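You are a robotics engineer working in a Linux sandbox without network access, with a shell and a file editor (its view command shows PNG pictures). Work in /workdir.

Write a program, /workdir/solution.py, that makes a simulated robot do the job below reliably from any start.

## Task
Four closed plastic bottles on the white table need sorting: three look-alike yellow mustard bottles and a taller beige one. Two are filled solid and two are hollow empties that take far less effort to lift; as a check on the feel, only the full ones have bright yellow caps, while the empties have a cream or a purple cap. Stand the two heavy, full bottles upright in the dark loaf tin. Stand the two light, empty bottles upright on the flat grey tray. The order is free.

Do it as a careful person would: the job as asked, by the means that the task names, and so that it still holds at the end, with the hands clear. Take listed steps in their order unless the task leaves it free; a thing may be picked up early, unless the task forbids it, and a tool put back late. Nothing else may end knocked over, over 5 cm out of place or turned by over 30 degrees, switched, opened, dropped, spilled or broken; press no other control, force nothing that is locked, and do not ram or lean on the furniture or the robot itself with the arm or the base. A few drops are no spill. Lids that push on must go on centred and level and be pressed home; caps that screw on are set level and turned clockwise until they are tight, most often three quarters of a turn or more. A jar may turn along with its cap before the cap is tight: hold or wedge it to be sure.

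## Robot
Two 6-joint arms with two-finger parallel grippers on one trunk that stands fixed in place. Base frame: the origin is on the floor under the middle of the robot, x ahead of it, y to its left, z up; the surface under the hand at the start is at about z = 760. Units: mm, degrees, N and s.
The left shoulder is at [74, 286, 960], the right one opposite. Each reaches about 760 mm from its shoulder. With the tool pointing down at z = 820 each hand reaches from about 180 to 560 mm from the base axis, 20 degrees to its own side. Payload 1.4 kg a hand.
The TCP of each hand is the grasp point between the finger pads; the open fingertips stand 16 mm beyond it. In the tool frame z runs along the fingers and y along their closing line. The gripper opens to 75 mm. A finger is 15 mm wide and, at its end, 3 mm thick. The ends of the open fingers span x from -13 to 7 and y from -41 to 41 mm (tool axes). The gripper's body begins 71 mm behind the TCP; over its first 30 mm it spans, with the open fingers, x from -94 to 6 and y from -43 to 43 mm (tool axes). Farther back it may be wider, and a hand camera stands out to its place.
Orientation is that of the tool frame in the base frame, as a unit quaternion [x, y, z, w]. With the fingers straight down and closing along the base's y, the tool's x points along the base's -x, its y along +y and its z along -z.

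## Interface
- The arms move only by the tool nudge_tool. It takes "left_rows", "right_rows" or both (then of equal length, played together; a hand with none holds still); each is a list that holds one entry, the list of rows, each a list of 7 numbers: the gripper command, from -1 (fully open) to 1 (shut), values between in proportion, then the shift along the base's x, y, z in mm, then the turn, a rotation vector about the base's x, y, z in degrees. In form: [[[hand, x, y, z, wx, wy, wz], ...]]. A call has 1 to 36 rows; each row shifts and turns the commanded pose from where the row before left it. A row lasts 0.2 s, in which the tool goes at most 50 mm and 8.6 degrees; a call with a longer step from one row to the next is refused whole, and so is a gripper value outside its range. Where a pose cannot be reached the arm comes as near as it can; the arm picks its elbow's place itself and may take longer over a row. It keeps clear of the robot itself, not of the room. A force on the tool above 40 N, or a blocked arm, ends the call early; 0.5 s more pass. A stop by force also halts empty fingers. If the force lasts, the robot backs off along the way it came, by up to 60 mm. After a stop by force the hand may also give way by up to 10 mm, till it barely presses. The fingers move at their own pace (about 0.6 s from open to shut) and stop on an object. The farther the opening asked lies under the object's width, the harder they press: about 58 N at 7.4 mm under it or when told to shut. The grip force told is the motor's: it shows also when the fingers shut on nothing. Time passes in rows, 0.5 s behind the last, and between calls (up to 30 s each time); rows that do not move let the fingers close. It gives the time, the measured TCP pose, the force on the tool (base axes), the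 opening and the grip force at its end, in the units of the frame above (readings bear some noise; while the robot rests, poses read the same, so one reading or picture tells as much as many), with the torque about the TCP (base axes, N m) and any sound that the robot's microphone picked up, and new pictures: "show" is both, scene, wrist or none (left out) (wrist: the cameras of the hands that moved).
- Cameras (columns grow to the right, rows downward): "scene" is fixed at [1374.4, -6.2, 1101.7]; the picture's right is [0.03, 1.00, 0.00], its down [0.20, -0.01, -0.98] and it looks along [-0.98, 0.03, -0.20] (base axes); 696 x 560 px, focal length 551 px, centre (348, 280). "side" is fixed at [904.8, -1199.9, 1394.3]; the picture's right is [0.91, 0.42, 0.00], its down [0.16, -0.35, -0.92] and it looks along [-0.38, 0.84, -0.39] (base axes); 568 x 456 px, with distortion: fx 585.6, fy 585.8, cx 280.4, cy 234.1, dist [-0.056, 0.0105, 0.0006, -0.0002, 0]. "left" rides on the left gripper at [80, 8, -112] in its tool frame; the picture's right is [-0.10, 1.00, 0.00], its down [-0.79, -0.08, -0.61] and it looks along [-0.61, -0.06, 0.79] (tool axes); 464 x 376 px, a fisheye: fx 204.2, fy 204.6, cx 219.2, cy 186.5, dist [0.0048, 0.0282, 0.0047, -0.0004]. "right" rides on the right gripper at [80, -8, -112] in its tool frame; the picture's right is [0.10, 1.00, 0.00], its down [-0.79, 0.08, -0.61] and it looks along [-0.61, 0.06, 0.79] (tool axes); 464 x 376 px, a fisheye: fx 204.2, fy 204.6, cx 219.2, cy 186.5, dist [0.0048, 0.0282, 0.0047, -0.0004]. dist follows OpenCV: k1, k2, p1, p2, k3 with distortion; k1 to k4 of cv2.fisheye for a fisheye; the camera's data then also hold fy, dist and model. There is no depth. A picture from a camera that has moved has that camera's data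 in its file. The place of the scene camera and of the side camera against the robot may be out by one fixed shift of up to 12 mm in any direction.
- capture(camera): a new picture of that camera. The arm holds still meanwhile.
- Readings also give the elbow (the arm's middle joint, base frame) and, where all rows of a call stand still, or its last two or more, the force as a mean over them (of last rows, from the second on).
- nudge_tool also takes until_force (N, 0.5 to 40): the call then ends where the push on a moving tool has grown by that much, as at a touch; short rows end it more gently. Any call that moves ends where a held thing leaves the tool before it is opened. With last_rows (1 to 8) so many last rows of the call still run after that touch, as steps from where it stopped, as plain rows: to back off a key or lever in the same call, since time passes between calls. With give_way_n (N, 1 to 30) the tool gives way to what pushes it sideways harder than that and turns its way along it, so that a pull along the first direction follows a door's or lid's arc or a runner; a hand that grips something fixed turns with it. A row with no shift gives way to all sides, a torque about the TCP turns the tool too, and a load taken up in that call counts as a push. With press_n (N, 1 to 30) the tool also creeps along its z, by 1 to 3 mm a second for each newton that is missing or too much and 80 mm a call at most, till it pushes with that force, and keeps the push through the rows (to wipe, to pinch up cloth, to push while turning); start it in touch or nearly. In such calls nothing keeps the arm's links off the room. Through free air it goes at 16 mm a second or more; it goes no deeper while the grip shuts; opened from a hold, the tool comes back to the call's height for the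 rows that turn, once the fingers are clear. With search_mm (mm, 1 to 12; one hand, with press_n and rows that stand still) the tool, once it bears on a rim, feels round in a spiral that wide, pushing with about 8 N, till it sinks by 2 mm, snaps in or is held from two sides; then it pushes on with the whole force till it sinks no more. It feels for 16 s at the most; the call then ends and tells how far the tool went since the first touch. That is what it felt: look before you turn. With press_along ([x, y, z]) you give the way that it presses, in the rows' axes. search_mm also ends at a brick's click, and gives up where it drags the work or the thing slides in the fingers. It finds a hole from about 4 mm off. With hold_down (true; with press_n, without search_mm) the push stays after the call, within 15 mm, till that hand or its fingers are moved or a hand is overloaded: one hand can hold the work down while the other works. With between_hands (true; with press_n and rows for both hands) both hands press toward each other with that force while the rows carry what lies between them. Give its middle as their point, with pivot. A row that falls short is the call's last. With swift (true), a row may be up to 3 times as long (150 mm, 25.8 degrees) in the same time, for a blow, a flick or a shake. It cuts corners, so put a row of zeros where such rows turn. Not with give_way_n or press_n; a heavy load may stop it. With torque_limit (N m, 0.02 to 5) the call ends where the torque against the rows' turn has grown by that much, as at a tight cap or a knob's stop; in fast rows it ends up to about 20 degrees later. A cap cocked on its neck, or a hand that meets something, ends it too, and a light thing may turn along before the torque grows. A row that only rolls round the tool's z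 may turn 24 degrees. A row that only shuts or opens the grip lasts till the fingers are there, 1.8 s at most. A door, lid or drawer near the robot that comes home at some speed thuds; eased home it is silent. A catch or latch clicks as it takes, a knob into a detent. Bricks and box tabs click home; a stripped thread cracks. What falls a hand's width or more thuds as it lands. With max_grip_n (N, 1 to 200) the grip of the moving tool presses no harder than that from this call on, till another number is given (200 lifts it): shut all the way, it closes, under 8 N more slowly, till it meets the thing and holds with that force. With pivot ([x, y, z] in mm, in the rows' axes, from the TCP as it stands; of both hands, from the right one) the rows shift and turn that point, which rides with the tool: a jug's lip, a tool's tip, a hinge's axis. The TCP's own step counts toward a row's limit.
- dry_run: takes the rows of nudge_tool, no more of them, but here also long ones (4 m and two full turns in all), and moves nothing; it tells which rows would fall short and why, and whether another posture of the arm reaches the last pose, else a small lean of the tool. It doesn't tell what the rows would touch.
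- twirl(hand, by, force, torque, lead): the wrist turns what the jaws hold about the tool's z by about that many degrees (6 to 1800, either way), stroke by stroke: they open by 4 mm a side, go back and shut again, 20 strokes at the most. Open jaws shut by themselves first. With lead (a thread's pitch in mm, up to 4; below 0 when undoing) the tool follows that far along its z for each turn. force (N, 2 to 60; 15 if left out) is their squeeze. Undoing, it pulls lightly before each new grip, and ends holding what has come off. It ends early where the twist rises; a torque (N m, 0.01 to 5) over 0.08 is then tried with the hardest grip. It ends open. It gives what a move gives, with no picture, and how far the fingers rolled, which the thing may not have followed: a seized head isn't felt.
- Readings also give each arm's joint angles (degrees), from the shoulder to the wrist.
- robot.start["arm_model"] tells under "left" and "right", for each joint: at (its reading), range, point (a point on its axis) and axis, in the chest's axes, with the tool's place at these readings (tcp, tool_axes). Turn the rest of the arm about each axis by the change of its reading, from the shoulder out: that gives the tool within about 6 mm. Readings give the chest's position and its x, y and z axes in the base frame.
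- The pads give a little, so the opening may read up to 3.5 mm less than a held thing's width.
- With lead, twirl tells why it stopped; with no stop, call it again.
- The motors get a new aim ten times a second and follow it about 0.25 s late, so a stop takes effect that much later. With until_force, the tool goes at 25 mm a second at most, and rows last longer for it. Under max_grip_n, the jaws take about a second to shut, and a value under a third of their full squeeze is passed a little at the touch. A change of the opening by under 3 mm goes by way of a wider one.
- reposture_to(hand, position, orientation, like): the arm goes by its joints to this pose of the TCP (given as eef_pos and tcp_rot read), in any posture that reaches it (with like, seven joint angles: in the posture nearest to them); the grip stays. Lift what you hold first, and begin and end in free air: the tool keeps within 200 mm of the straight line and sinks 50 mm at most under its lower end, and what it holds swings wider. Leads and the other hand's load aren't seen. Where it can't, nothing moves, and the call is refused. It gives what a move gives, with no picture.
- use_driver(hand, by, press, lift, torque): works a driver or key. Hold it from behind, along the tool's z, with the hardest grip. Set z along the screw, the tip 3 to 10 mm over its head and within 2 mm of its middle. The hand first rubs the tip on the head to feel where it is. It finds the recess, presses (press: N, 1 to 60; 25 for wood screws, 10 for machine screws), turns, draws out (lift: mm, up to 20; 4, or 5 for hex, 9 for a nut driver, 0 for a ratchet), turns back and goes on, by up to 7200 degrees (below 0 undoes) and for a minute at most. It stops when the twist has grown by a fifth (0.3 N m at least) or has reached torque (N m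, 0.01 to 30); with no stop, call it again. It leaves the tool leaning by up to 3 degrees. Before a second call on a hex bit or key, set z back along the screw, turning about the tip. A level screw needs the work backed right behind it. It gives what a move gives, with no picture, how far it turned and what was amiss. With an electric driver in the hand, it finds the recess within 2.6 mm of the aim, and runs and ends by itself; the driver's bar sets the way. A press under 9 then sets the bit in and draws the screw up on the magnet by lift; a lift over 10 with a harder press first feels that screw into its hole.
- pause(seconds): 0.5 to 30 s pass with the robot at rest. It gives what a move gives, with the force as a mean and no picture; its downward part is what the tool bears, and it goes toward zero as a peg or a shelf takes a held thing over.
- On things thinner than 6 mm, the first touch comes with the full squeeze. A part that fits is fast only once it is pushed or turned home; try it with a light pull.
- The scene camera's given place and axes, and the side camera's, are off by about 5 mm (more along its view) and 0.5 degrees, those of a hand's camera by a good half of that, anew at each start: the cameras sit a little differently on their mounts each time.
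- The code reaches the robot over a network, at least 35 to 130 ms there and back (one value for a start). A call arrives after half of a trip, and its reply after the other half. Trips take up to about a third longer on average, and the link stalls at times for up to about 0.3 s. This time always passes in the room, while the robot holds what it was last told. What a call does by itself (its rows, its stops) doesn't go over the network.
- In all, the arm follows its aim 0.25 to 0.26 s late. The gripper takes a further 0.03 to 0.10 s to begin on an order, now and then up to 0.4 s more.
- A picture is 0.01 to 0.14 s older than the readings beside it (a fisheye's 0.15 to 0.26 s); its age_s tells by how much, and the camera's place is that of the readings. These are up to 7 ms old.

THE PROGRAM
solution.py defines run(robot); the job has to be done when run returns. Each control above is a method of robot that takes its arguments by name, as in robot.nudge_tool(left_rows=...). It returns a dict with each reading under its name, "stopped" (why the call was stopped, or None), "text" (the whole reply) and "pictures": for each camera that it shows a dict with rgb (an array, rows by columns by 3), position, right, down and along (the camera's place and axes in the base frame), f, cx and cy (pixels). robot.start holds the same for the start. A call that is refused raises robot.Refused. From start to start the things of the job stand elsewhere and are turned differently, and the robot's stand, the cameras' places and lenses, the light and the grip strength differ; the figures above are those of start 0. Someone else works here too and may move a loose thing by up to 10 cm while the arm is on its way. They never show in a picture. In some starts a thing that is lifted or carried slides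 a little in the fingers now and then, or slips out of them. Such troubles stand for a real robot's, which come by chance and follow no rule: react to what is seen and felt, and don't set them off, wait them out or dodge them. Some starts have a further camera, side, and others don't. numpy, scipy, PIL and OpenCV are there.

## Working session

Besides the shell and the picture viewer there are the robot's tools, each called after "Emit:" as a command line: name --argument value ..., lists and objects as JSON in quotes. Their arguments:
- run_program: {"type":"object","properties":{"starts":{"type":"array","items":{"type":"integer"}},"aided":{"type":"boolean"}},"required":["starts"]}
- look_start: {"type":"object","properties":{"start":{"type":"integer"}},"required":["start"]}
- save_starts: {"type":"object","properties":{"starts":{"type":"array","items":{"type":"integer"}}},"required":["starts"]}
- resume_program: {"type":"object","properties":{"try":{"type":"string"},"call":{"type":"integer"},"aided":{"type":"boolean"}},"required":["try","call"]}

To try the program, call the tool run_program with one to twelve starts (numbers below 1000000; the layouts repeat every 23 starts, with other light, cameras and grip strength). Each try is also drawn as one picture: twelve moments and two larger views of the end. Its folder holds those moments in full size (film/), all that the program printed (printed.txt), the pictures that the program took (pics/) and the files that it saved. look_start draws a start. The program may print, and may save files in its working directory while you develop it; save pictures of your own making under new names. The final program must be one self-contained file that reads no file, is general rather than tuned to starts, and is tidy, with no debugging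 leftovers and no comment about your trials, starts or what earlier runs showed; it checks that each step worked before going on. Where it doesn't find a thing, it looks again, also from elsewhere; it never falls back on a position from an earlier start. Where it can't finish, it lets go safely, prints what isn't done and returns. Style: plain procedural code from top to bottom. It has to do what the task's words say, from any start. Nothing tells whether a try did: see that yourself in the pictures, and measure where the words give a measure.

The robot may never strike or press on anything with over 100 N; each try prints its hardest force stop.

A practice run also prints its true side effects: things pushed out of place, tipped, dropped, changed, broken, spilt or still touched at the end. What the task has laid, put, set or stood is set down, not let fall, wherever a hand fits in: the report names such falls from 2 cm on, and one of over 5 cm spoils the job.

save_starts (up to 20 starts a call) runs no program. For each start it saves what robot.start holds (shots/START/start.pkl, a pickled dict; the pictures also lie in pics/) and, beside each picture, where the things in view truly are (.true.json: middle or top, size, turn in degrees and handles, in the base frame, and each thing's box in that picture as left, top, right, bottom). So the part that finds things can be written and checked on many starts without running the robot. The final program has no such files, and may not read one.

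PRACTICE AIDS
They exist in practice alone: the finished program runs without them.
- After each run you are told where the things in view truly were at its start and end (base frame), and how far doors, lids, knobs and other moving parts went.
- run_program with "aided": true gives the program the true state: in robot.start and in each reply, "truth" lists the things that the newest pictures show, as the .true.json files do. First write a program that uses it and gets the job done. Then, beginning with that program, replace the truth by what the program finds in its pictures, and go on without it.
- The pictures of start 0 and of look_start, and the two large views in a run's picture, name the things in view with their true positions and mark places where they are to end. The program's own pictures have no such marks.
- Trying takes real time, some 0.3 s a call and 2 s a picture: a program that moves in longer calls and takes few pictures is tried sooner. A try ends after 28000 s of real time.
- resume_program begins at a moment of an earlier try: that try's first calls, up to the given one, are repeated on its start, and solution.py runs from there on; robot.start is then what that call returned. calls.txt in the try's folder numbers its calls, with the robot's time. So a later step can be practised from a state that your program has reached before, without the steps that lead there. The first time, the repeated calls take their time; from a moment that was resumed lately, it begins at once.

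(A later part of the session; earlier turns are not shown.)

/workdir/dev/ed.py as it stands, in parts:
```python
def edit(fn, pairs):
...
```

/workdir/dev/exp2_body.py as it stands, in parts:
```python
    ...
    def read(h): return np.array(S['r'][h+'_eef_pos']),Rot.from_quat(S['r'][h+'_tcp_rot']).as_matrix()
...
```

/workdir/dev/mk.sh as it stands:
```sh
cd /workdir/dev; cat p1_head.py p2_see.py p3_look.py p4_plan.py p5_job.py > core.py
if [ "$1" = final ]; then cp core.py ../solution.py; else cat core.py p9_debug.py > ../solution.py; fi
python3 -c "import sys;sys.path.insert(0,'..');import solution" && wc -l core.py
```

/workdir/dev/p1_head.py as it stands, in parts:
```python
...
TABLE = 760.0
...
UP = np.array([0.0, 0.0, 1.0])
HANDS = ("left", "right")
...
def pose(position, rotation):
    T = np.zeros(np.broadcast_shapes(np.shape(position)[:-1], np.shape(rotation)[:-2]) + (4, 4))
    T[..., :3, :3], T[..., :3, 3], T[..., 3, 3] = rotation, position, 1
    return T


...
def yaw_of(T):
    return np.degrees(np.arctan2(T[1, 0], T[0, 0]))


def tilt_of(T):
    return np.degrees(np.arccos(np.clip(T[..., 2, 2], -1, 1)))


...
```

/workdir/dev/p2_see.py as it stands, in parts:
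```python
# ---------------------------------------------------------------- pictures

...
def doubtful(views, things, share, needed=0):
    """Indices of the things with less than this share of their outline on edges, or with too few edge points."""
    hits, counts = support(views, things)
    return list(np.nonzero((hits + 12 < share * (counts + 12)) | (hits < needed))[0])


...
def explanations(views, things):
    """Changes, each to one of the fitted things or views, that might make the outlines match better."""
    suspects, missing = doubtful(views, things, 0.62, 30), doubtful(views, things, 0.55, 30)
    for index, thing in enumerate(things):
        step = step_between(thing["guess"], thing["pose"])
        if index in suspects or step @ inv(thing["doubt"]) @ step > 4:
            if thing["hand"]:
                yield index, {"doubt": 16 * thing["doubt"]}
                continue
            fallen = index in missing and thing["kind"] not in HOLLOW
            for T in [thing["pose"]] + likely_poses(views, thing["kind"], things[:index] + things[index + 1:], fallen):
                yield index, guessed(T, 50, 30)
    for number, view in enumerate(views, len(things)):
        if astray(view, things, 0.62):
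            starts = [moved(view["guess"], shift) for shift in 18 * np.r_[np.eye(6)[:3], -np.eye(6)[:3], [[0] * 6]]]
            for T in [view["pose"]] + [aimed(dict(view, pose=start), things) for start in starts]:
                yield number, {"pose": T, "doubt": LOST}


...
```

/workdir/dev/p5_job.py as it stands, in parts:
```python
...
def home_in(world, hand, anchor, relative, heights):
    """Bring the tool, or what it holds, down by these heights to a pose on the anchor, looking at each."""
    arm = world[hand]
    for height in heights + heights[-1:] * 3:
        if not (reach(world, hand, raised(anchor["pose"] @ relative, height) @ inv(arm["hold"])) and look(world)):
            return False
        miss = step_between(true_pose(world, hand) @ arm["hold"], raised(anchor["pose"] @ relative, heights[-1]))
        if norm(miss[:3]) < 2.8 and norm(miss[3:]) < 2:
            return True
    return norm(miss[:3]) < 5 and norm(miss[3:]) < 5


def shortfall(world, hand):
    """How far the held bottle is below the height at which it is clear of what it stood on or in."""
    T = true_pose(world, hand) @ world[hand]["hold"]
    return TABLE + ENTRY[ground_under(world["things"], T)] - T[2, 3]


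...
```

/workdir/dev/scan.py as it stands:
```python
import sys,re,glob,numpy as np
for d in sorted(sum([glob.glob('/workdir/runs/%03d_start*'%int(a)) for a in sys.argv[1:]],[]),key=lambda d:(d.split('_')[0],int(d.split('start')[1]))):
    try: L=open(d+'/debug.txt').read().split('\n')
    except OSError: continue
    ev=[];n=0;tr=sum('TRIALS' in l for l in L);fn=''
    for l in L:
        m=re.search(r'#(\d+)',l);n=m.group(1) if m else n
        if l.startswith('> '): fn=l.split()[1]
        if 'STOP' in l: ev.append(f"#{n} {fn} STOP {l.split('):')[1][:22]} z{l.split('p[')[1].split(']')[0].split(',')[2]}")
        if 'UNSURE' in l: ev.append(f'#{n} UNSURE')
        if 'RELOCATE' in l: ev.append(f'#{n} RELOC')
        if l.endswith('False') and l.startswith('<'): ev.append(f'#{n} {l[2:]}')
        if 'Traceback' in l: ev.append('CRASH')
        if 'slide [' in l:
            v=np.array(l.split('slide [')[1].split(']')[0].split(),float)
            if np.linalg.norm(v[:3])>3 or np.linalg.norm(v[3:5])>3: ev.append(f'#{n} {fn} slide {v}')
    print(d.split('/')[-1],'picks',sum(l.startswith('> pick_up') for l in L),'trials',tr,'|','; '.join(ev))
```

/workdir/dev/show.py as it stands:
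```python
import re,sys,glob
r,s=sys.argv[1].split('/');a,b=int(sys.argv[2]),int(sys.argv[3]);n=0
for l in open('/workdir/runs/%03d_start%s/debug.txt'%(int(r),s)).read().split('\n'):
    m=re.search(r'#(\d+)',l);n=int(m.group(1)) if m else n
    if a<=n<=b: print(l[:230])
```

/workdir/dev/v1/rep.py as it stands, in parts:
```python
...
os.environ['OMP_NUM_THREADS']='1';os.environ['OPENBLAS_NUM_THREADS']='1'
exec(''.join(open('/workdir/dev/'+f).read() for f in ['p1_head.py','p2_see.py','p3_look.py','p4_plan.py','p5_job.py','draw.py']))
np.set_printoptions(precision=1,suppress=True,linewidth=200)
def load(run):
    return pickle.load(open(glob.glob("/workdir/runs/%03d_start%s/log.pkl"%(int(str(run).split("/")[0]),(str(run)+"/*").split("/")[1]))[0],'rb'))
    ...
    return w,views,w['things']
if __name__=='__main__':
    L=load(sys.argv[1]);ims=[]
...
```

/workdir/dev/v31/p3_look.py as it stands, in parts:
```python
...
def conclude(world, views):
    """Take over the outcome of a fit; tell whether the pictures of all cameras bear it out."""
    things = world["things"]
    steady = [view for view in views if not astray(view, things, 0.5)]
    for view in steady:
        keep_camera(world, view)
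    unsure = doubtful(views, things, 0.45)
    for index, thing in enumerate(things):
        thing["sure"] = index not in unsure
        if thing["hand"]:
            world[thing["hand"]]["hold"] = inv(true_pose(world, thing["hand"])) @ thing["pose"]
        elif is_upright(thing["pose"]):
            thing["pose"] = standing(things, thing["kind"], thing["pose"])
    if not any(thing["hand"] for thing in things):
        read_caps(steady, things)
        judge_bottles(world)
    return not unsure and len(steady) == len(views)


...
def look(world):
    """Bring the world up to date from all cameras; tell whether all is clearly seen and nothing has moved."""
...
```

```bash
cd /workdir/dev && python3 - <<'EOF'
from ed import edit
edit('p2_see.py',[
('''            if thing["hand"]:
                yield index, {"doubt": 16 * thing["doubt"]}
                continue
''','''            if thing["hand"]:
                for slide in pose(np.outer([0, -15, -30, -45, -60, -75], UP), np.eye(3)):
                    yield index, {"pose": thing["guess"] @ slide, "from camera": thing["from camera"] @ slide,
                                  "doubt": 16 * thing["doubt"]}
                continue
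'''),
])
edit('p3_look.py',[
('''    unsure = doubtful(views, things, 0.45)
''','''    unsure = doubtful(views, things, [0.58 if thing["hand"] else 0.45 for thing in things])
'''),
])
edit('p2_see.py',[('''(hits + 12 < share * (counts + 12))''','''(hits + 12 < (counts + 12) * share)''')])
edit('p5_job.py',[
('''        look(world)
        if shortfall(world, hand) <= 8:
''','''        if look(world) and shortfall(world, hand) <= 8:
'''),
])
EOF
cat > t41.py <<'EOF'
exec(open('rep.py').read().split("if __name__")[0])
class Fake:
    def capture(s,camera): return {'pictures':{camera:s.pics[camera]}}
def brief(t):
    T = t['pose']; return f"{t['kind'][:4]}({T[0,3]:.0f},{T[1,3]:.0f},{T[2,3]-TABLE:.1f};{yaw_of(T):.0f},{tilt_of(T):.1f})"
def rebuild(L,n):
    start,LOG,ST=L
    i=[s[0] for s in ST].index(n);_,seen,vs,cams=ST[i]
    w={k:dict(c) for k,c in cams.items()};w['cameras']=list(cams)
    w['reading']=([start]+[e[2] for e in LOG[:n] if e[0]!='capture'])[-1]
    w['things']=[dict(t,pose=t['before']) for t in seen]
    for h in HANDS: w[h]['held']=([t for t in w['things'] if t['hand']==h]+[None])[0]
    w['robot']=Fake();w['robot'].pics={k:p for e in LOG[n-len(vs):n] for k,p in e[2]['pictures'].items()}
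    truth={t['name']:t for e in LOG[n-len(vs):n] for t in e[2].get('truth',[]) if 'centre' in t and t['name'].endswith(('bottle','tin'))}
    return w,truth
if __name__=='__main__':
  for a in sys.argv[1:]:
    r,n=a.split(':');w,truth=rebuild(load(r),int(n));t0=time.time();ok=look(w)
    print(a,ok,'%.1fs'%(time.time()-t0),*[brief(t)+('' if t['sure'] else '?') for t in w['things'][1:]])
    print('    ',[(t['centre'],t['yaw'],t.get('tilt')) for t in truth.values()])
EOF
python3 t41.py 16/22:269 15/15:251 16/22:39 16/9:299 16/205:236 16/33:58
```

```text
16/22:269 True 15.6s tin(672,424,0.0;-92,0.0) tall(723,-265,4.0;-77,0.0) must(666,475,4.0;87,0.0) must(580,-223,4.0;57,0.0) must(550,155,0.3;175,1.5)
     [([714.0, -267.0, 885.0], 103.0, 0), ([542.0, 152.0, 841.0], 175.0, 1), ([661.0, 476.0, 844.0], -89.0, 0), ([571.0, -224.0, 844.0], 58.0, 0), ([667.0, 423.0, 795.0], -92.0, 0)]
15/15:251 True 17.3s tin(573,326,0.0;2,0.0) tall(474,-369,4.0;-98,0.0) must(625,333,4.0;170,0.0) must(581,184,-0.9;51,0.8) must(437,-219,4.0;13,0.0)
     [([473.0, -370.0, 885.0], 81.0, 0), ([623.0, 331.0, 844.0], -5.0, 0), ([580.0, 182.0, 840.0], 49.0, 0), ([435.0, -220.0, 844.0], -165.0, 0), ([570.0, 323.0, 795.0], 2.0, 0)]
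16/22:39 True 5.2s tin(673,424,0.0;-92,0.0) tall(475,60,23.9;-33,3.1) must(485,260,0.0;51,0.0) must(633,14,0.0;3,0.0) must(554,152,0.0;175,0.0)
     [([464.0, 53.0, 904.0], 148.0, 3), ([547.0, 151.0, 840.0], 176.0, 0), ([478.0, 259.0, 840.0], -128.0, 0), ([624.0, 14.0, 840.0], 3.0, 0)]
16/9:299 True 34.5s tin(422,436,0.0;105,0.0) tall(630,-325,4.0;174,0.0) must(411,490,4.0;-110,0.0) must(715,115,20.8;-57,1.7) must(433,392,4.0;80,0.0)
     [([625.0, -329.0, 885.0], 176.0, 0), ([407.0, 490.0, 844.0], -107.0, 0), ([429.0, 393.0, 844.0], 78.0, 0), ([709.0, 114.0, 860.0], -59.0, 2)]
16/205:236 True 5.0s tin(504,336,0.0;177,0.0) tall(612,-455,4.0;39,0.0) must(731,-59,0.0;-159,0.0) must(557,336,4.0;28,0.0) must(448,333,85.7;145,2.6)
     [([604.0, -455.0, 885.0], 37.0, 0), ([551.0, 332.0, 844.0], 27.0, 0), ([442.0, 333.0, 925.0], 142.0, 2), ([724.0, -60.0, 840.0], 19.0, 0), ([498.0, 333.0, 795.0], 178.0, 0)]
16/33:58 True 6.7s tin(433,408,0.0;55,0.0) tall(413,-3,28.6;91,0.9) must(667,80,0.0;44,0.0) must(333,136,0.0;-59,0.0) must(530,192,0.0;-59,0.0)
     [([413.0, -2.0, 909.0], -86.0, 1), ([334.0, 139.0, 840.0], -60.0, 0), ([531.0, 195.0, 840.0], -59.0, 0), ([668.0, 83.0, 840.0], -136.0, 0), ([435.0, 410.0, 795.0], -125.0, 0)]
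```

```bash
cd /workdir/dev && cat > t40.py <<'EOF'
import pickle,glob,sys,numpy as np
n=0
for d in sorted(glob.glob('/workdir/runs/0*_start*')):
    try: start,LOG,ST=pickle.load(open(d+'/log.pkl','rb'))[:3]
    except Exception as e: continue
    if 'truth' not in start: continue
    def pick(r): return {t['name']:np.r_[t['centre'],t['yaw']] for t in r.get('truth',[]) if 'centre' in t and t['name'].endswith(('bottle','tin','tray'))}
    pos=pick(start);out=[];n+=1
    for i,(name,k,r) in enumerate(LOG):
        if name=='nudge_tool' and any(k.get(h+'_rows',[[[-1]]])[0][0][0]>0 for h in ('left','right')): break
        for nm,p in pick(r).items():
            if nm in pos and np.linalg.norm((p-pos[nm])[:3])>5: out.append((i,nm,(p-pos[nm]).round().tolist()))
            pos[nm]=p
    if out: print(d.split('/')[-1],out[:4])
print(n,'aided runs checked')
EOF
timeout 550 python3 t40.py | cut -c1-300 | tail -30
```

```text
009_start13 [(31, 'cleanser bottle', [-12.0, 3.0, 1.0, 0.0]), (32, 'cleanser bottle', [6.0, -2.0, -1.0, 0.0])]
78 aided runs checked
```

```bash
cd /workdir/dev && sh mk.sh
```

```text
1228 core.py
```

Emit:
run_program --starts '[15,22,33,300,301,302,303,304,305,306,307,308]' --aided true

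```text
start 15: the program ran to its end; ended at 525 s after 389 calls; force stops 0; side effects: none; picture: runs/017_start15/film.png
truly, at the start (base frame, mm): cleanser bottle middle [515.0, 25.0, 881.0], turned 129.0 degrees; object tray middle [437.0, -292.0, 771.0], turned -100.0 degrees; mild mustard bottle middle [395.0, 63.0, 840.0], turned 15.0 degrees; loaf tin top [570.0, 323.0, 764.0], turned 2.0 degrees; mustard bottle middle [579.0, 185.0, 840.0], turned 51.0 degrees; honey mustard bottle middle [614.0, 38.0, 840.0], turned -85.0 degrees; nozzle cap middle [395.0, 63.0, 929.0], turned 15.0 degrees; cleanser cap middle [515.0, 25.0, 995.0], turned 129.0 degrees; nozzle cap middle [579.0, 185.0, 929.0], turned 51.0 degrees; nozzle cap middle [614.0, 38.0, 929.0], turned -85.0 degrees; loaf tin middle [570.0, 323.0, 795.0], turned 2.0 degrees
truly, at the end (base frame, mm): cleanser bottle middle [471.0, -372.0, 885.0], turned 79.0 degrees; object tray middle [437.0, -292.0, 771.0], turned -100.0 degrees; mild mustard bottle middle [624.0, 334.0, 844.0], turned -4.0 degrees; loaf tin top [570.0, 323.0, 764.0], turned 2.0 degrees; mustard bottle middle [517.0, 322.0, 844.0], turned -23.0 degrees; honey mustard bottle middle [439.0, -222.0, 844.0], turned -167.0 degrees; cleanser cap middle [471.0, -372.0, 999.0], turned 79.0 degrees; nozzle cap middle [517.0, 322.0, 933.0], turned -23.0 degrees; nozzle cap middle [439.0, -222.0, 933.0], turned -167.0 degrees; nozzle cap middle [624.0, 334.0, 933.0], turned -4.0 degrees; loaf tin middle [570.0, 323.0, 795.0], turned 2.0 degrees
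truly, parts that move: scale power button slides from 0 (shut) to 2 (open) mm: -0 at the start, -0 to -0 on the way, -0 at the end; kitchen scale tare button slides from 0 (shut) to 2 (open) mm: -0 at the start, -0 to -0 on the way, -0 at the end
A bottle has slid in the left hand.
A bottle has slipped out of the left hand.

start 22: the program ran to its end; ended at 526 s after 378 calls; force stops 0; side effects: none; picture: runs/017_start22/film.png
truly, at the start (base frame, mm): cleanser bottle middle [461.0, 48.0, 881.0], turned 148.0 degrees; object tray middle [633.0, -242.0, 771.0], turned 176.0 degrees; mild mustard bottle middle [547.0, 151.0, 840.0], turned 176.0 degrees; loaf tin top [667.0, 423.0, 764.0], turned -92.0 degrees; mustard bottle middle [478.0, 259.0, 840.0], turned -128.0 degrees; honey mustard bottle middle [624.0, 14.0, 840.0], turned 3.0 degrees; cleanser cap middle [461.0, 48.0, 995.0], turned 148.0 degrees; nozzle cap middle [478.0, 259.0, 929.0], turned -128.0 degrees; nozzle cap middle [547.0, 151.0, 929.0], turned 176.0 degrees; nozzle cap middle [624.0, 14.0, 929.0], turned 3.0 degrees
truly, at the end (base frame, mm): cleanser bottle middle [719.0, -268.0, 885.0], turned 101.0 degrees; object tray middle [633.0, -242.0, 771.0], turned 176.0 degrees; mild mustard bottle middle [666.0, 370.0, 844.0], turned 122.0 degrees; mustard bottle middle [656.0, 469.0, 844.0], turned -90.0 degrees; honey mustard bottle middle [572.0, -226.0, 844.0], turned 59.0 degrees; nozzle cap middle [572.0, -226.0, 933.0], turned 59.0 degrees; nozzle cap middle [666.0, 370.0, 933.0], turned 122.0 degrees; nozzle cap middle [656.0, 469.0, 933.0], turned -90.0 degrees; cleanser cap middle [719.0, -268.0, 999.0], turned 101.0 degrees
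truly, parts that move: scale power button slides from 0 (shut) to 2 (open) mm: -0 at the start, -0 to -0 on the way, -0 at the end; kitchen scale tare button slides from 0 (shut) to 2 (open) mm: -0 at the start, -0 to -0 on the way, -0 at the end
A bottle has slipped out of the left hand.

start 33: the program ran to its end; ended at 565 s after 388 calls; force stops 0; side effects: none; picture: runs/017_start33/film.png
truly, at the start (base frame, mm): cleanser bottle middle [412.0, -5.0, 881.0], turned -89.0 degrees; object tray middle [528.0, -292.0, 771.0], turned 108.0 degrees; mild mustard bottle middle [334.0, 139.0, 840.0], turned -60.0 degrees; loaf tin top [435.0, 410.0, 764.0], turned -125.0 degrees; mustard bottle middle [531.0, 195.0, 840.0], turned -59.0 degrees; honey mustard bottle middle [668.0, 83.0, 840.0], turned -136.0 degrees; nozzle cap middle [334.0, 139.0, 929.0], turned -60.0 degrees; cleanser cap middle [412.0, -5.0, 995.0], turned -89.0 degrees; nozzle cap middle [531.0, 195.0, 929.0], turned -59.0 degrees; loaf tin middle [435.0, 410.0, 795.0], turned -125.0 degrees; nozzle cap middle [668.0, 83.0, 929.0], turned -136.0 degrees
truly, at the end (base frame, mm): cleanser bottle middle [572.0, -363.0, 885.0], turned -160.0 degrees; object tray middle [528.0, -292.0, 771.0], turned 108.0 degrees; mild mustard bottle middle [466.0, 452.0, 844.0], turned 20.0 degrees; loaf tin top [435.0, 410.0, 764.0], turned -125.0 degrees; mustard bottle middle [414.0, 369.0, 844.0], turned 60.0 degrees; honey mustard bottle middle [488.0, -223.0, 844.0], turned -163.0 degrees; nozzle cap middle [414.0, 369.0, 933.0], turned 60.0 degrees; cleanser cap middle [572.0, -363.0, 999.0], turned -160.0 degrees; nozzle cap middle [466.0, 452.0, 933.0], turned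 20.0 degrees; nozzle cap middle [488.0, -223.0, 933.0], turned -163.0 degrees; loaf tin middle [435.0, 410.0, 795.0], turned -125.0 degrees
truly, parts that move: scale power button slides from 0 (shut) to 2 (open) mm: -0 at the start, -0 to -0 on the way, -0 at the end; kitchen scale tare button slides from 0 (shut) to 2 (open) mm: -0 at the start, -0 to -0 on the way, -0 at the end
A bottle has slid in the left hand.
A bottle has slipped out of the left hand.

start 300: the program ran to its end; ended at 458 s after 350 calls; force stops 0; side effects: none; picture: runs/017_start300/film.png
truly, at the start (base frame, mm): cleanser bottle middle [512.0, -30.0, 881.0], turned 144.0 degrees; object tray middle [603.0, -414.0, 771.0], turned 87.0 degrees; mild mustard bottle middle [424.0, 190.0, 840.0], turned 87.0 degrees; loaf tin top [623.0, 352.0, 764.0], turned 174.0 degrees; mustard bottle middle [679.0, 85.0, 840.0], turned 8.0 degrees; honey mustard bottle middle [663.0, -32.0, 840.0], turned -127.0 degrees; nozzle cap middle [424.0, 190.0, 929.0], turned 87.0 degrees; cleanser cap middle [512.0, -30.0, 995.0], turned 144.0 degrees; nozzle cap middle [663.0, -32.0, 929.0], turned -127.0 degrees; nozzle cap middle [679.0, 85.0, 929.0], turned 8.0 degrees
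truly, at the end (base frame, mm): cleanser bottle middle [645.0, -484.0, 885.0], turned 87.0 degrees; object tray middle [603.0, -414.0, 771.0], turned 87.0 degrees; mild mustard bottle middle [672.0, 355.0, 844.0], turned 176.0 degrees; loaf tin top [623.0, 352.0, 764.0], turned 174.0 degrees; mustard bottle middle [578.0, 352.0, 844.0], turned -14.0 degrees; honey mustard bottle middle [595.0, -345.0, 844.0], turned -159.0 degrees; nozzle cap middle [578.0, 352.0, 933.0], turned -14.0 degrees; nozzle cap middle [595.0, -345.0, 933.0], turned -159.0 degrees; cleanser cap middle [645.0, -484.0, 999.0], turned 87.0 degrees; nozzle cap middle [672.0, 355.0, 933.0], turned 176.0 degrees; loaf tin middle [623.0, 352.0, 795.0], turned 174.0 degrees
truly, parts that move: kitchen scale tare button slides from 0 (shut) to 2 (open) mm: -0 at the start, -0 to -0 on the way, -0 at the end; scale power button slides from 0 (shut) to 2 (open) mm: -0 at the start, -0 to -0 on the way, -0 at the end

start 301: the program ran to its end; ended at 458 s after 350 calls; force stops 0; side effects: none; picture: runs/017_start301/film.png
truly, at the start (base frame, mm): cleanser bottle middle [407.0, 2.0, 881.0], turned -109.0 degrees; object tray middle [536.0, -329.0, 771.0], turned 23.0 degrees; mild mustard bottle middle [428.0, 158.0, 840.0], turned -117.0 degrees; mustard bottle middle [633.0, 148.0, 840.0], turned 34.0 degrees; honey mustard bottle middle [608.0, -16.0, 840.0], turned 170.0 degrees; nozzle cap middle [428.0, 158.0, 929.0], turned -117.0 degrees; cleanser cap middle [407.0, 2.0, 995.0], turned -109.0 degrees; nozzle cap middle [608.0, -16.0, 929.0], turned 170.0 degrees; nozzle cap middle [633.0, 148.0, 929.0], turned 34.0 degrees; loaf tin middle [561.0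, 367.0, 795.0], turned 38.0 degrees
truly, at the end (base frame, mm): cleanser bottle middle [609.0, -340.0, 885.0], turned -156.0 degrees; object tray middle [536.0, -329.0, 771.0], turned 23.0 degrees; mild mustard bottle middle [604.0, 399.0, 844.0], turned -109.0 degrees; mustard bottle middle [519.0, 342.0, 844.0], turned 37.0 degrees; honey mustard bottle middle [458.0, -345.0, 844.0], turned 114.0 degrees; nozzle cap middle [458.0, -345.0, 933.0], turned 114.0 degrees; nozzle cap middle [519.0, 342.0, 933.0], turned 37.0 degrees; cleanser cap middle [609.0, -340.0, 999.0], turned -156.0 degrees; nozzle cap middle [604.0, 399.0, 933.0], turned -109.0 degrees; loaf tin middle [561.0, 367.0, 795.0], turned 38.0 degrees
truly, parts that move: kitchen scale tare button slides from 0 (shut) to 2 (open) mm: -0 at the start, -0 to -0 on the way, -0 at the end; scale power button slides from 0 (shut) to 2 (open) mm: -0 at the start, -0 to -0 on the way, -0 at the end

start 302: the program ran to its end; ended at 480 s after 360 calls; force stops 0; side effects: none; picture: runs/017_start302/film.png
truly, at the start (base frame, mm): cleanser bottle middle [483.0, 56.0, 881.0], turned -143.0 degrees; object tray middle [487.0, -322.0, 771.0], turned 90.0 degrees; mild mustard bottle middle [380.0, 140.0, 840.0], turned -93.0 degrees; loaf tin top [491.0, 390.0, 764.0], turned 29.0 degrees; mustard bottle middle [498.0, 193.0, 840.0], turned 83.0 degrees; honey mustard bottle middle [657.0, 93.0, 840.0], turned 58.0 degrees; nozzle cap middle [380.0, 140.0, 929.0], turned -93.0 degrees; cleanser cap middle [483.0, 56.0, 995.0], turned -143.0 degrees; nozzle cap middle [498.0, 193.0, 929.0], turned 83.0 degrees; nozzle cap middle [657.0, 93.0, 929.0], turned 58.0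 degrees; loaf tin middle [491.0, 390.0, 795.0], turned 29.0 degrees
truly, at the end (base frame, mm): cleanser bottle middle [509.0, -407.0, 885.0], turned 179.0 degrees; object tray middle [487.0, -322.0, 771.0], turned 90.0 degrees; mild mustard bottle middle [541.0, 415.0, 844.0], turned -5.0 degrees; loaf tin top [491.0, 390.0, 764.0], turned 29.0 degrees; mustard bottle middle [449.0, 364.0, 844.0], turned -178.0 degrees; honey mustard bottle middle [470.0, -240.0, 844.0], turned 9.0 degrees; cleanser cap middle [509.0, -407.0, 999.0], turned 179.0 degrees; nozzle cap middle [449.0, 364.0, 933.0], turned -178.0 degrees; nozzle cap middle [470.0, -240.0, 933.0], turned 9.0 degrees; nozzle cap middle [541.0, 415.0, 933.0], turned -5.0 degrees; loaf tin middle [491.0, 390.0, 795.0], turned 29.0 degrees
truly, parts that move: scale power button slides from 0 (shut) to 2 (open) mm: -0 at the start, -0 to -0 on the way, -0 at the end; kitchen scale tare button slides from 0 (shut) to 2 (open) mm: -0 at the start, -0 to -0 on the way, -0 at the end

start 303: the program ran to its end; ended at 544 s after 402 calls; force stops 0; side effects: none; picture: runs/017_start303/film.png
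truly, at the start (base frame, mm): cleanser bottle middle [590.0, -226.0, 881.0], turned -15.0 degrees; object tray middle [546.0, -462.0, 771.0], turned -176.0 degrees; mild mustard bottle middle [408.0, -17.0, 840.0], turned -151.0 degrees; loaf tin top [445.0, 233.0, 764.0], turned 89.0 degrees; mustard bottle middle [542.0, 12.0, 840.0], turned -178.0 degrees; honey mustard bottle middle [679.0, 13.0, 840.0], turned 45.0 degrees; nozzle cap middle [408.0, -17.0, 929.0], turned -151.0 degrees; cleanser cap middle [590.0, -226.0, 995.0], turned -15.0 degrees; loaf tin middle [445.0, 233.0, 795.0], turned 89.0 degrees; nozzle cap middle [542.0, 12.0, 929.0], turned -178.0 degrees; nozzle cap middle [679.0, 13.0, 929.0], turned 45.0 degrees
truly, at the end (base frame, mm): cleanser bottle middle [626.0, -481.0, 885.0], turned -52.0 degrees; object tray middle [546.0, -462.0, 771.0], turned -176.0 degrees; mild mustard bottle middle [444.0, 291.0, 844.0], turned 118.0 degrees; loaf tin top [445.0, 233.0, 764.0], turned 89.0 degrees; mustard bottle middle [437.0, 181.0, 844.0], turned -112.0 degrees; honey mustard bottle middle [477.0, -477.0, 844.0], turned -76.0 degrees; nozzle cap middle [444.0, 291.0, 933.0], turned 118.0 degrees; nozzle cap middle [477.0, -477.0, 933.0], turned -76.0 degrees; nozzle cap middle [437.0, 181.0, 933.0], turned -112.0 degrees; cleanser cap middle [626.0, -481.0, 999.0], turned -52.0 degrees; loaf tin middle [445.0, 233.0, 795.0], turned 89.0 degrees
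truly, parts that move: scale power button slides from 0 (shut) to 2 (open) mm: -0 at the start, -0 to -0 on the way, -0 at the end; kitchen scale tare button slides from 0 (shut) to 2 (open) mm: -0 at the start, -0 to -0 on the way, -0 at the end
A bottle has slipped out of the right hand.

start 304: the program ran to its end; ended at 496 s after 372 calls; force stops 0; side effects: none; picture: runs/017_start304/film.png
truly, at the start (base frame, mm): cleanser bottle middle [487.0, 192.0, 881.0], turned 163.0 degrees; object tray middle [474.0, -182.0, 771.0], turned 4.0 degrees; mild mustard bottle middle [376.0, 389.0, 840.0], turned 75.0 degrees; loaf tin top [466.0, 588.0, 764.0], turned 29.0 degrees; mustard bottle middle [493.0, 406.0, 840.0], turned -6.0 degrees; honey mustard bottle middle [681.0, 332.0, 840.0], turned -40.0 degrees; nozzle cap middle [376.0, 389.0, 929.0], turned 75.0 degrees; cleanser cap middle [487.0, 192.0, 995.0], turned 163.0 degrees; nozzle cap middle [493.0, 406.0, 929.0], turned -6.0 degrees; loaf tin middle [466.0, 588.0, 795.0], turned 29.0 degrees; nozzle cap middle [681.0, 332.0, 929.0], turned -40.0 degrees
truly, at the end (base frame, mm): cleanser bottle middle [565.0, -199.0, 885.0], turned 94.0 degrees; object tray middle [474.0, -182.0, 771.0], turned 4.0 degrees; mild mustard bottle middle [502.0, 616.0, 844.0], turned 26.0 degrees; loaf tin top [466.0, 588.0, 764.0], turned 29.0 degrees; mustard bottle middle [422.0, 557.0, 844.0], turned 40.0 degrees; honey mustard bottle middle [412.0, -188.0, 844.0], turned -76.0 degrees; nozzle cap middle [422.0, 557.0, 933.0], turned 40.0 degrees; nozzle cap middle [412.0, -188.0, 933.0], turned -76.0 degrees; cleanser cap middle [565.0, -199.0, 999.0], turned 94.0 degrees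; nozzle cap middle [502.0, 616.0, 933.0], turned 26.0 degrees; loaf tin middle [466.0, 588.0, 795.0], turned 29.0 degrees
truly, parts that move: scale power button slides from 0 (shut) to 2 (open) mm: -0 at the start, -0 to -0 on the way, -0 at the end; kitchen scale tare button slides from 0 (shut) to 2 (open) mm: -0 at the start, -0 to -0 on the way, -0 at the end

start 305: the program ran to its end; ended at 485 s after 381 calls; force stops 0; side effects: none; picture: runs/017_start305/film.png
truly, at the start (base frame, mm): cleanser bottle middle [542.0, 90.0, 881.0], turned 159.0 degrees; object tray middle [636.0, -195.0, 771.0], turned 74.0 degrees; mild mustard bottle middle [434.0, 216.0, 840.0], turned 109.0 degrees; loaf tin top [602.0, 455.0, 764.0], turned 15.0 degrees; mustard bottle middle [629.0, 215.0, 840.0], turned -65.0 degrees; honey mustard bottle middle [733.0, 179.0, 840.0], turned -64.0 degrees; nozzle cap middle [434.0, 216.0, 929.0], turned 109.0 degrees; cleanser cap middle [542.0, 90.0, 995.0], turned 159.0 degrees; nozzle cap middle [629.0, 215.0, 929.0], turned -65.0 degrees; loaf tin middle [602.0, 455.0, 795.0], turned 15.0 degrees; nozzle cap middle [733.0, 179.0, 929.0], turned -64.0 degrees
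truly, at the end (base frame, mm): cleanser bottle middle [632.0, -275.0, 885.0], turned 148.0 degrees; object tray middle [636.0, -195.0, 771.0], turned 74.0 degrees; mild mustard bottle middle [646.0, 474.0, 844.0], turned -168.0 degrees; loaf tin top [602.0, 455.0, 764.0], turned 15.0 degrees; mustard bottle middle [551.0, 440.0, 844.0], turned -15.0 degrees; honey mustard bottle middle [614.0, -115.0, 844.0], turned -104.0 degrees; nozzle cap middle [551.0, 440.0, 933.0], turned -15.0 degrees; cleanser cap middle [632.0, -275.0, 999.0], turned 148.0 degrees; nozzle cap middle [646.0, 474.0, 933.0], turned -168.0 degrees; nozzle cap middle [614.0, -115.0, 933.0], turned -104.0 degrees; loaf tin middle [602.0, 455.0, 795.0], turned 15.0 degrees
truly, parts that move: kitchen scale tare button slides from 0 (shut) to 2 (open) mm: -0 at the start, -0 to -0 on the way, -0 at the end; scale power button slides from 0 (shut) to 2 (open) mm: -0 at the start, -0 to -0 on the way, -0 at the end

start 306: the program ran to its end; ended at 478 s after 369 calls; force stops 0; side effects: none; picture: runs/017_start306/film.png
truly, at the start (base frame, mm): cleanser bottle middle [529.0, 57.0, 881.0], turned -51.0 degrees; object tray middle [574.0, -159.0, 771.0], turned 3.0 degrees; mild mustard bottle middle [482.0, 180.0, 840.0], turned 18.0 degrees; mustard bottle middle [650.0, 277.0, 840.0], turned -99.0 degrees; honey mustard bottle middle [734.0, 152.0, 840.0], turned 59.0 degrees; nozzle cap middle [482.0, 180.0, 929.0], turned 18.0 degrees; cleanser cap middle [529.0, 57.0, 995.0], turned -51.0 degrees; nozzle cap middle [650.0, 277.0, 929.0], turned -99.0 degrees; loaf tin middle [452.0, 521.0, 795.0], turned -5.0 degrees
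truly, at the end (base frame, mm): cleanser bottle middle [657.0, -174.0, 885.0], turned -86.0 degrees; object tray middle [574.0, -159.0, 771.0], turned 3.0 degrees; mild mustard bottle middle [508.0, 517.0, 844.0], turned 24.0 degrees; loaf tin top [452.0, 521.0, 764.0], turned -5.0 degrees; mustard bottle middle [404.0, 533.0, 844.0], turned -7.0 degrees; honey mustard bottle middle [510.0, -146.0, 844.0], turned 56.0 degrees; nozzle cap middle [404.0, 533.0, 933.0], turned -7.0 degrees; nozzle cap middle [508.0, 517.0, 933.0], turned 24.0 degrees; nozzle cap middle [510.0, -146.0, 933.0], turned 56.0 degrees; cleanser cap middle [657.0, -174.0, 999.0], turned -86.0 degrees; loaf tin middle [452.0, 521.0, 795.0], turned -5.0 degrees
truly, parts that move: kitchen scale tare button slides from 0 (shut) to 2 (open) mm: -0 at the start, -0 to -0 on the way, -0 at the end

start 307: the program ran to its end; ended at 478 s after 357 calls; force stops 0; side effects: none; picture: runs/017_start307/film.png
truly, at the start (base frame, mm): cleanser bottle middle [409.0, -32.0, 881.0], turned -10.0 degrees; object tray middle [504.0, -441.0, 771.0], turned 21.0 degrees; mild mustard bottle middle [405.0, 130.0, 840.0], turned 76.0 degrees; loaf tin top [514.0, 362.0, 764.0], turned -60.0 degrees; mustard bottle middle [531.0, 134.0, 840.0], turned 39.0 degrees; honey mustard bottle middle [648.0, -81.0, 840.0], turned -38.0 degrees; cleanser cap middle [409.0, -32.0, 995.0], turned -10.0 degrees; nozzle cap middle [405.0, 130.0, 929.0], turned 76.0 degrees; nozzle cap middle [531.0, 134.0, 929.0], turned 39.0 degrees; nozzle cap middle [648.0, -81.0, 929.0], turned -38.0 degrees; loaf tin middle [514.0, 362.0, 795.0], turned -60.0 degrees
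truly, at the end (base frame, mm): cleanser bottle middle [591.0, -430.0, 885.0], turned -71.0 degrees; object tray middle [504.0, -441.0, 771.0], turned 21.0 degrees; mild mustard bottle middle [545.0, 312.0, 844.0], turned 158.0 degrees; loaf tin top [514.0, 362.0, 764.0], turned -60.0 degrees; mustard bottle middle [481.0, 400.0, 844.0], turned -32.0 degrees; honey mustard bottle middle [449.0, -468.0, 844.0], turned -44.0 degrees; nozzle cap middle [481.0, 400.0, 933.0], turned -32.0 degrees; nozzle cap middle [449.0, -468.0, 933.0], turned -44.0 degrees; cleanser cap middle [591.0, -430.0, 999.0], turned -71.0 degrees; nozzle cap middle [545.0, 312.0, 933.0], turned 158.0 degrees; loaf tin middle [514.0, 362.0, 795.0], turned -60.0 degrees
truly, parts that move: kitchen scale tare button slides from 0 (shut) to 2 (open) mm: -0 at the start, -0 to -0 on the way, -0 at the end; scale power button slides from 0 (shut) to 2 (open) mm: -0 at the start, -0 to -0 on the way, -0 at the end

start 308: the program ran to its end; ended at 729 s after 392 calls; force stops 0; side effects: none; picture: runs/017_start308/film.png
truly, at the start (base frame, mm): cleanser bottle middle [470.0, 10.0, 881.0], turned -147.0 degrees; object tray middle [613.0, -245.0, 771.0], turned -95.0 degrees; mild mustard bottle middle [527.0, 209.0, 840.0], turned -141.0 degrees; loaf tin top [417.0, 435.0, 764.0], turned -76.0 degrees; mustard bottle middle [661.0, 344.0, 840.0], turned -16.0 degrees; honey mustard bottle middle [706.0, 115.0, 840.0], turned -63.0 degrees; cleanser cap middle [470.0, 10.0, 995.0], turned -147.0 degrees; nozzle cap middle [527.0, 209.0, 929.0], turned -141.0 degrees; loaf tin middle [417.0, 435.0, 795.0], turned -76.0 degrees; nozzle cap middle [661.0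, 344.0, 929.0], turned -16.0 degrees; nozzle cap middle [706.0, 115.0, 929.0], turned -63.0 degrees
truly, at the end (base frame, mm): cleanser bottle middle [623.0, -329.0, 885.0], turned 176.0 degrees; object tray middle [613.0, -245.0, 771.0], turned -95.0 degrees; mild mustard bottle middle [410.0, 485.0, 844.0], turned -79.0 degrees; loaf tin top [417.0, 435.0, 764.0], turned -75.0 degrees; mustard bottle middle [429.0, 384.0, 844.0], turned 69.0 degrees; honey mustard bottle middle [575.0, -169.0, 844.0], turned -94.0 degrees; nozzle cap middle [429.0, 384.0, 933.0], turned 70.0 degrees; nozzle cap middle [410.0, 485.0, 933.0], turned -79.0 degrees; cleanser cap middle [623.0, -329.0, 999.0], turned 176.0 degrees; loaf tin middle [417.0, 435.0, 795.0], turned -75.0 degrees; nozzle cap middle [575.0, -169.0, 933.0], turned -94.0 degrees
truly, parts that move: scale power button slides from 0 (shut) to 2 (open) mm: -0 at the start, -0 to -0 on the way, -0 at the end
```

```bash
cd /workdir/dev && python3 scan.py 17 | cut -c1-600; cat > sh2.sh <<'EOF'
python3 show.py $1 $2 $3 | grep -v TRUTH | sed -e 's/tray([^)]*)[0-9/]* //' | cut -c1-190
EOF
```

```text
017_start15 picks 5 trials 2 | #39 RELOC; #43 lift slide [41.7  1.6 19.  -0.7  3.1  0.1]; #45 lift False; #45 pick_up False; #97 RELOC; #101 home_in slide [ 1.4 -1.7 -1.7 -3.1  0.4 -4.3]; #343 home_in slide [-0.5 -2.2  2.6  2.2 -1.  -0.2]
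017_start22 picks 5 trials 2 | #46 lift slide [ 5.   3.3 10.   0.1 -1.8  0.7]; #179 lift False; #179 pick_up False
017_start33 picks 5 trials 3 | #119 RELOC; #123 lift slide [ 45.5 -18.5  26.3   4.8   4.   -4.6]; #125 lift STOP  the held thing left t z 956.4; #125 lift False; #125 pick_up False; #179 home_in slide [ 1.3  2.8  0.4 -2.   0.2 -0. ]; #257 lift slide [ 2.2 -2.   0.6  0.3  0.2 -0.9]; #270 RELOC; #274 home_in slide [ 4.7  1.7  3.3 -4.2 -0.8 -5.4]
017_start300 picks 4 trials 0 | 
017_start301 picks 4 trials 0 | 
017_start302 picks 4 trials 0 | 
017_start303 picks 5 trials 3 | #132 RELOC; #136 home_in slide [ 6.1 -1.4 -1.6 -3.6  5.7 -2.6]; #205 lift False; #205 pick_up False
017_start304 picks 4 trials 2 | #251 home_in slide [ 4.9  0.3 -3.5 -0.3  2.7 -0.2]
017_start305 picks 4 trials 0 | 
017_start306 picks 4 trials 1 | #151 home_in slide [ 4.6  0.7  0.5 -0.8  0.5 -0. ]; #328 home_in slide [ 2.1 -1.9 -2.3 -0.   0.9 -0.7]
017_start307 picks 4 trials 0 | 
017_start308 picks 5 trials 13 | #116 RELOC; #119 lift slide [ 1.6 13.7 -6.5 -7.7  2.2  2.5]; #211 RELOC; #214 lift slide [ 3.2  0.4 -3.1  2.9  0.6  0.6]; #252 RELOC; #255 home_in False; #305 RELOC; #308 home_in False; #308 pick_up False; #346 RELOC; #351 RELOC
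```

```bash
cd /workdir/dev && python3 show.py 17/308 108 122 | cut -c1-230; echo ....; python3 show.py 17/308 248 258 | cut -c1-230; echo ....;  python3 show.py 17/308 298 312 | cut -c1-230; echo ...; python3 show.py 17/308 344 356 | cut -c1-230
```

```text
   look #109  tray(621,-251,0.0;85,0.0)175/228 tin(428,433,0.0;-75,0.0)76/80 tall(629,-335,4.0;-6,0.0)133/148 mustF(536,206,0.0;-141,0.0)162/204 must(716,111,0.0;-64,0.0)208/216 mustF(673,341,0.0;164,0.0)68/93
         left 340/375 news [-0.   0.4  0.7 -0.  -0.  -0. ] tool [535.9 206.2 875.9  38.9  -0.6  48.3] 
         TRUTH clean([623,-329,885],176,0) honey([706,115,840],-63,0) loaf([417,435,795],-76,0) mild([527,209,840],-141,0) musta([661,344,840],-16,0) objec([613,-245,771],-95,0)
< home_in True
      #110 t183 l g1 n5 d[0. 0. 0. 0. 0. 0.] p[542.9, 226.5, 870.6] F[-1.92, 0.94, 1.81] op 52.8  
> lift  left [675s]
      #111 t185 l g1 n6 d[15.7 -0.1 25.2  0.  -5.2  0.9] p[543.2, 226.3, 871.6] F[-1.84, 0.83, -3.75] op 53.1  
      #112 t186 l g1 n4 d[-1.4  0.6 29.  -0.   0.3 -0.1] p[537.1, 229.9, 884.0] FNone op 53.1  
      #113 t187 l g1 n1 d[0. 0. 0. 0. 0. 0.] p[537.2, 229.9, 884.2] F[-0.51, -0.2, -6.58] op 53.1  
      #114 t188 l g1 n4 d[ 6.  -3.7 17.6 -1.3 -2.9  0. ] p[542.9, 227.2, 903.5] F[3.79, -1.72, -5.32] op 53.1  
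      #115 t190 l g1 n3 d[ 0.1 -0.8 -3.2 -0.2  0.2  0.1] p[544.0, 226.6, 903.6] F[4.9, -2.61, -3.31] op 52.9  
      #116 t191 l g1 n3 d[-1.1 -0.1 -3.5 -0.1  0.5  0. ] p[543.4, 226.5, 902.7] F[-0.2, -0.26, -4.42] op 52.9  
   TRIALS 21 {-1: 437, 3: 451, 5: 450} RELOCATE
   look #119  tray(621,-250,0.0;85,0.0)175/227 tin(429,433,0.0;-75,0.0)74/79 tall(629,-335,4.0;-6,0.0)133/145 mustF(523,212,33.9;-137,7.2)211/231 must(717,111,0.0;-64,0.0)209/219 mustF(673,341,0.0;164,0.0)31/58
         left 351/372 news [-0.3 -0.2 -1.  -0.   0.2 -0. ] tool [541.4 204.4 909.8  39.7  -2.2  49. ] slide [ 1.6 13.7 -6.5 -7.7  2.2  2.5]
         TRUTH clean([623,-329,885],176,0) honey([706,115,840],-63,0) loaf([417,435,795],-76,0) mild([523,211,874],-137,7) musta([661,344,840],-16,0) objec([613,-245,771],-95,0)
< lift True
> heft  left [772s]
      #120 t214 l g1 n7 d[ 0.  0. 18.  0.  0.  0.] p[541.8, 227.0, 910.4] F[-0.14, 0.12, -7.29] op 53.0  
      #121 t216 l g1 n7 d[  0.   0. -18.   0.   0.   0.] p[543.5, 227.0, 904.4] F[2.6, -1.56, -2.95] op 53.0  
< heft 5.12
   judge [0.8, 5.0, 0.0, 0.0] [0.12, 0.63, 0.16] [False, True, False, True]
< pick_up True
> deliver  left [790s]
> lift  left [790s]
....
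      #248 t388 l g1 n4 d[ -0.    1.3 -24.1   1.1  -1.   -0. ] p[435.6, 403.7, 896.5] FNone op 51.5  
      #249 t388 l g1 n1 d[0. 0. 0. 0. 0. 0.] p[435.6, 403.7, 896.5] F[0.09, -0.12, -2.03] op 51.5  
      #250 t390 l g1 n3 d[-2.1  1.4 -8.1  0.7  1.2 -0.3] p[434.7, 404.8, 886.5] F[1.77, -1.21, -1.52] op 51.5  
      #251 t391 l g1 n3 d[-1.3  0.3  2.1  0.2  0.3  0. ] p[434.2, 404.7, 886.6] F[1.17, -0.6, -3.71] op 51.5  
      #252 t392 l g1 n3 d[-0.7  0.4  2.  -0.1 -0.   0.2] p[430.9, 405.5, 886.1] F[-2.7, 0.61, -4.88] op 51.5  
   TRIALS 11 {-1: 302, 3: 314} RELOCATE
   look #255  tray(621,-251,0.0;85,0.0)155/228 tin(429,435,0.0;-76,0.0)90/116 tall(628,-334,4.0;-7,0.0)135/151 mustF(426,482,131.5;116,179.4)50/86 must(716,111,0.0;-63,0.0)86/91 mustF(437,384,13.3;-107,1.2)124/142
         left 186/248 news [-0.2 -0.   0.2 -0.   0.1  0. ] tool [444.3 385.2 888.   74.6   1.7  54.4] slide [ 1.  -0.1 -1.   0.2  0.6  0.1]
         TRUTH clean([623,-329,885],176,0) honey([706,115,840],-63,0) loaf([417,435,795],-76,0) mild([410,485,844],-79,0) musta([427,389,855],76,1) objec([613,-245,771],-95,0)
< home_in False
> lift  left [1250s]
      #256 t403 l g1 n6 d[0. 0. 0. 0. 0. 0.] p[431.2, 405.8, 886.4] F[-1.95, 0.31, -4.48] op 51.5  
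      #257 t405 l g1 n4 d[-0.8 -0.  39.5  0.   0.  -0.1] p[428.8, 406.1, 918.0] FNone op 51.5  
      #258 t406 l g1 n4 d[-1.   0.  39.3  0.   0.  -0.1] p[430.4, 406.3, 957.5] FNone op 51.5  
....
   look #298  tray(621,-251,0.0;85,0.0)173/228 tin(429,434,0.0;-76,0.0)92/124 tall(628,-334,4.0;-8,0.0)129/146 mustF(425,483,131.9;112,178.3)66/102 must(716,111,0.0;-63,0.0)85/91 mustF(440,382,4.0;-110,0.0)110/120
         left 117/160 news [ 1.2 -1.7 -1.3  0.1 -0.4  0. ] tool [448.8 379.9 998.9  68.1   1.2  52.8] 
         TRUTH clean([623,-329,885],176,0) honey([706,115,840],-63,0) loaf([417,435,795],-75,0) mild([410,485,844],-79,0) musta([429,384,844],69,0) objec([613,-245,771],-95,0)
> choose_transfer  [1402s]
< choose_transfer [left must(716,111,0.0;-63,0.0) [ -2.   -2.4 162.4  49.6   0.   75.2]]
> pick_up  left must(716,111,0.0;-63,0.0) [ -2.   -2.4 162.4  49.6   0.   75.2] [1420s]
> travel  left [712.5 111.4 986.9 -13.5   0.   75.2] [1420s]
      #299 t474 l g-1 n20 d[ 291.4 -282.6   -9.     5.6  -18.   -81.5] p[728.2, 121.6, 996.4] F[-8.96, 3.12, -1.44] op 74.8  
< travel True
> heft  left [1429s]
      #300 t476 l g-1 n7 d[ 0.  0. 18.  0.  0.  0.] p[728.1, 121.2, 1005.2] F[-5.8, 1.91, -1.9] op 74.8  
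      #301 t478 l g-1 n7 d[  0.   0. -18.   0.   0.   0.] p[728.1, 119.9, 998.5] F[2.66, -0.71, 1.98] op 74.8  
< heft -0.04
> home_in  left must(716,111,0.0;-63,0.0) [ -2.   -2.4 162.4  49.6   0.   75.2] [64.50 25.80 0] [1431s]
      #302 t480 l g-1 n4 d[  0.7  -1.  -12.9   1.    0.4  -0.1] p[727.4, 119.4, 989.4] F[-2.25, 1.08, 2.18] op 74.8  
      #303 t481 l g-1 n3 d[ 1.4 -0.5 -3.8  0.4  0.3  0.2] p[727.9, 118.6, 983.0] F[-4.27, 1.91, 0.72] op 74.8  
      #304 t482 l g-1 n3 d[ 0.9  0.3  2.6 -0.1 -0.1 -0. ] p[728.4, 118.6, 982.6] F[-9.0, 2.58, -0.72] op 74.8  
      #305 t483 l g-1 n3 d[ 0.4  0.3  3.   0.  -0.1  0.1] p[729.1, 118.7, 986.0] F[-7.32, 2.07, -1.39] op 74.8  
   TRIALS 31 {-1: 258, 3: 274, 5: 271} RELOCATE
   look #308  tray(621,-251,0.0;85,0.0)150/228 tin(429,433,0.0;-76,0.0)45/57 tall(628,-334,4.0;-8,0.0)130/146 mustF(422,482,4.0;104,0.0)37/45 must(715,110,0.0;-62,0.0)171/190 mustF(440,382,4.0;-110,0.0)17/23
         left 83/99 news [ 0.6  1.6  0.3 -0.2 -0.  -0. ] tool [713.3 112.8 987.5 -13.6  -0.2  75.3] 
         TRUTH clean([623,-329,885],176,0) honey([706,115,840],-63,0) mild([410,485,844],-79,0) musta([429,384,844],69,0) objec([613,-245,771],-95,0)
< home_in False
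< pick_up False
> let_go  left must(715,110,0.0;-62,0.0) [1474s]
      #309 t513 l g-1 n5 d[0. 0. 0. 0. 0. 0.] p[729.5, 118.0, 986.5] F[-4.4, 1.56, -0.25] op 74.8  
      #310 t514 l g-1 n3 d[ 0.   0.   6.8  0.   0.  -0. ] p[729.1, 117.5, 987.7] F[-6.38, 2.33, -1.52] op 74.8  
      #311 t515 l g-1 n3 d[ 0.4  0.5  5.6 -0.1 -0.4 -0.1] p[729.5, 117.7, 991.3] F[-1.7, 0.3, -0.66] op 74.8  
   TRIALS 11 {-1: 301, 5: 297} 
...
      #344 t614 l g1 n1 d[0. 0. 0. 0. 0. 0.] p[731.6, 118.0, 951.7] F[0.89, -0.23, -2.51] op 33.3  
      #345 t615 l g1 n3 d[-1.2 -0.1 -2.7  0.   0.3  0.2] p[731.2, 118.4, 951.1] F[0.09, 0.03, -2.45] op 33.3  
      #346 t617 l g1 n3 d[-0.8 -0.5 -2.   0.1  0.1 -0.3] p[731.2, 117.5, 951.7] F[8.6, -2.53, -1.06] op 33.3  
   TRIALS 35 {-1: 228, 4: 263, 5: 266, 8: 240} RELOCATE
   look #349  tray(620,-251,0.0;85,0.0)160/228 tin(430,434,0.0;-76,0.0)40/55 tall(628,-334,4.0;-7,0.0)130/149 mustF(422,483,4.0;103,0.0)40/46 must(717,111,34.1;-62,2.1)160/218 mustF(441,382,4.0;-110,0.0)20/21
         left 100/158 news [-0.   0.3 -0.1 -0.  -0.  -0. ] tool [714.2 111.8 954.1 -13.   -0.   75.5] slide [-1.3  0.  -1.3 -0.   0.7 -2. ]
         TRUTH clean([623,-329,885],176,0) honey([709,118,873],-62,2) mild([410,485,844],-79,0) musta([429,384,844],69,0) objec([613,-245,771],-95,0)
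< lift True
> heft  left [1674s]
      #350 t649 l g1 n7 d[ 0.  0. 18.  0.  0.  0.] p[730.0, 117.9, 965.3] F[1.93, -0.99, -3.15] op 33.3  
      #351 t651 l g1 n7 d[  0.   0. -18.   0.   0.   0.] p[731.2, 117.9, 964.6] F[2.15, -0.72, 0.58] op 33.3  
< heft 1.28
   judge [0.8, 5.0, 1.4, 4.1] [0.16, 0.55, 0.19] [False, True, False, True]
< pick_up True
> deliver  left [1692s]
> lift  left [1692s]
   TRIALS 29 {-1: 263, 5: 269, 8: 276} RELOCATE
   look #354  tray(620,-251,0.0;85,0.0)171/228 tin(430,434,0.0;-76,0.0)42/55 tall(629,-335,4.0;-7,0.0)134/151 mustF(422,483,4.0;103,0.0)40/43 must(721,111,46.6;-62,2.4)155/218 mustF(441,382,4.0;-110,0.0)20/21
         left 96/159 news [ 0.4  1.1 -0.4 -0.3 -0.3 -0.1] tool [714.6 113.1 966.5 -13.   -0.3  76.7] slide [-0.1 -0.1  0.2  0.1 -0.   0. ]
         TRUTH clean([623,-329,885],176,0) honey([710,118,886],-62,2) mild([410,485,844],-79,0) musta([429,384,844],69,0) objec([613,-245,771],-95,0)
< lift True
> plan_spot  left tray(620,-251,0.0;85,0.0) [1735s]
< plan_spot [[  73.3   46.3    4.  -179.8    0.  -180. ] 0.28]
> travel  left [ 573.5 -174.3  965.9  -45.9    2.    75.9] [1736s]
      #355 t683 l g1 n4 d[-32.3 -46.2  -0.3   0.5   0.1  -6.9] p[702.1, 74.2, 955.0] FNone op 33.3  
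      #356 t684 l g1 n4 d[-30.2 -48.1   2.4   0.4  -0.   -6.5] p[669.5, 27.8, 951.4] FNone op 33.3  
```

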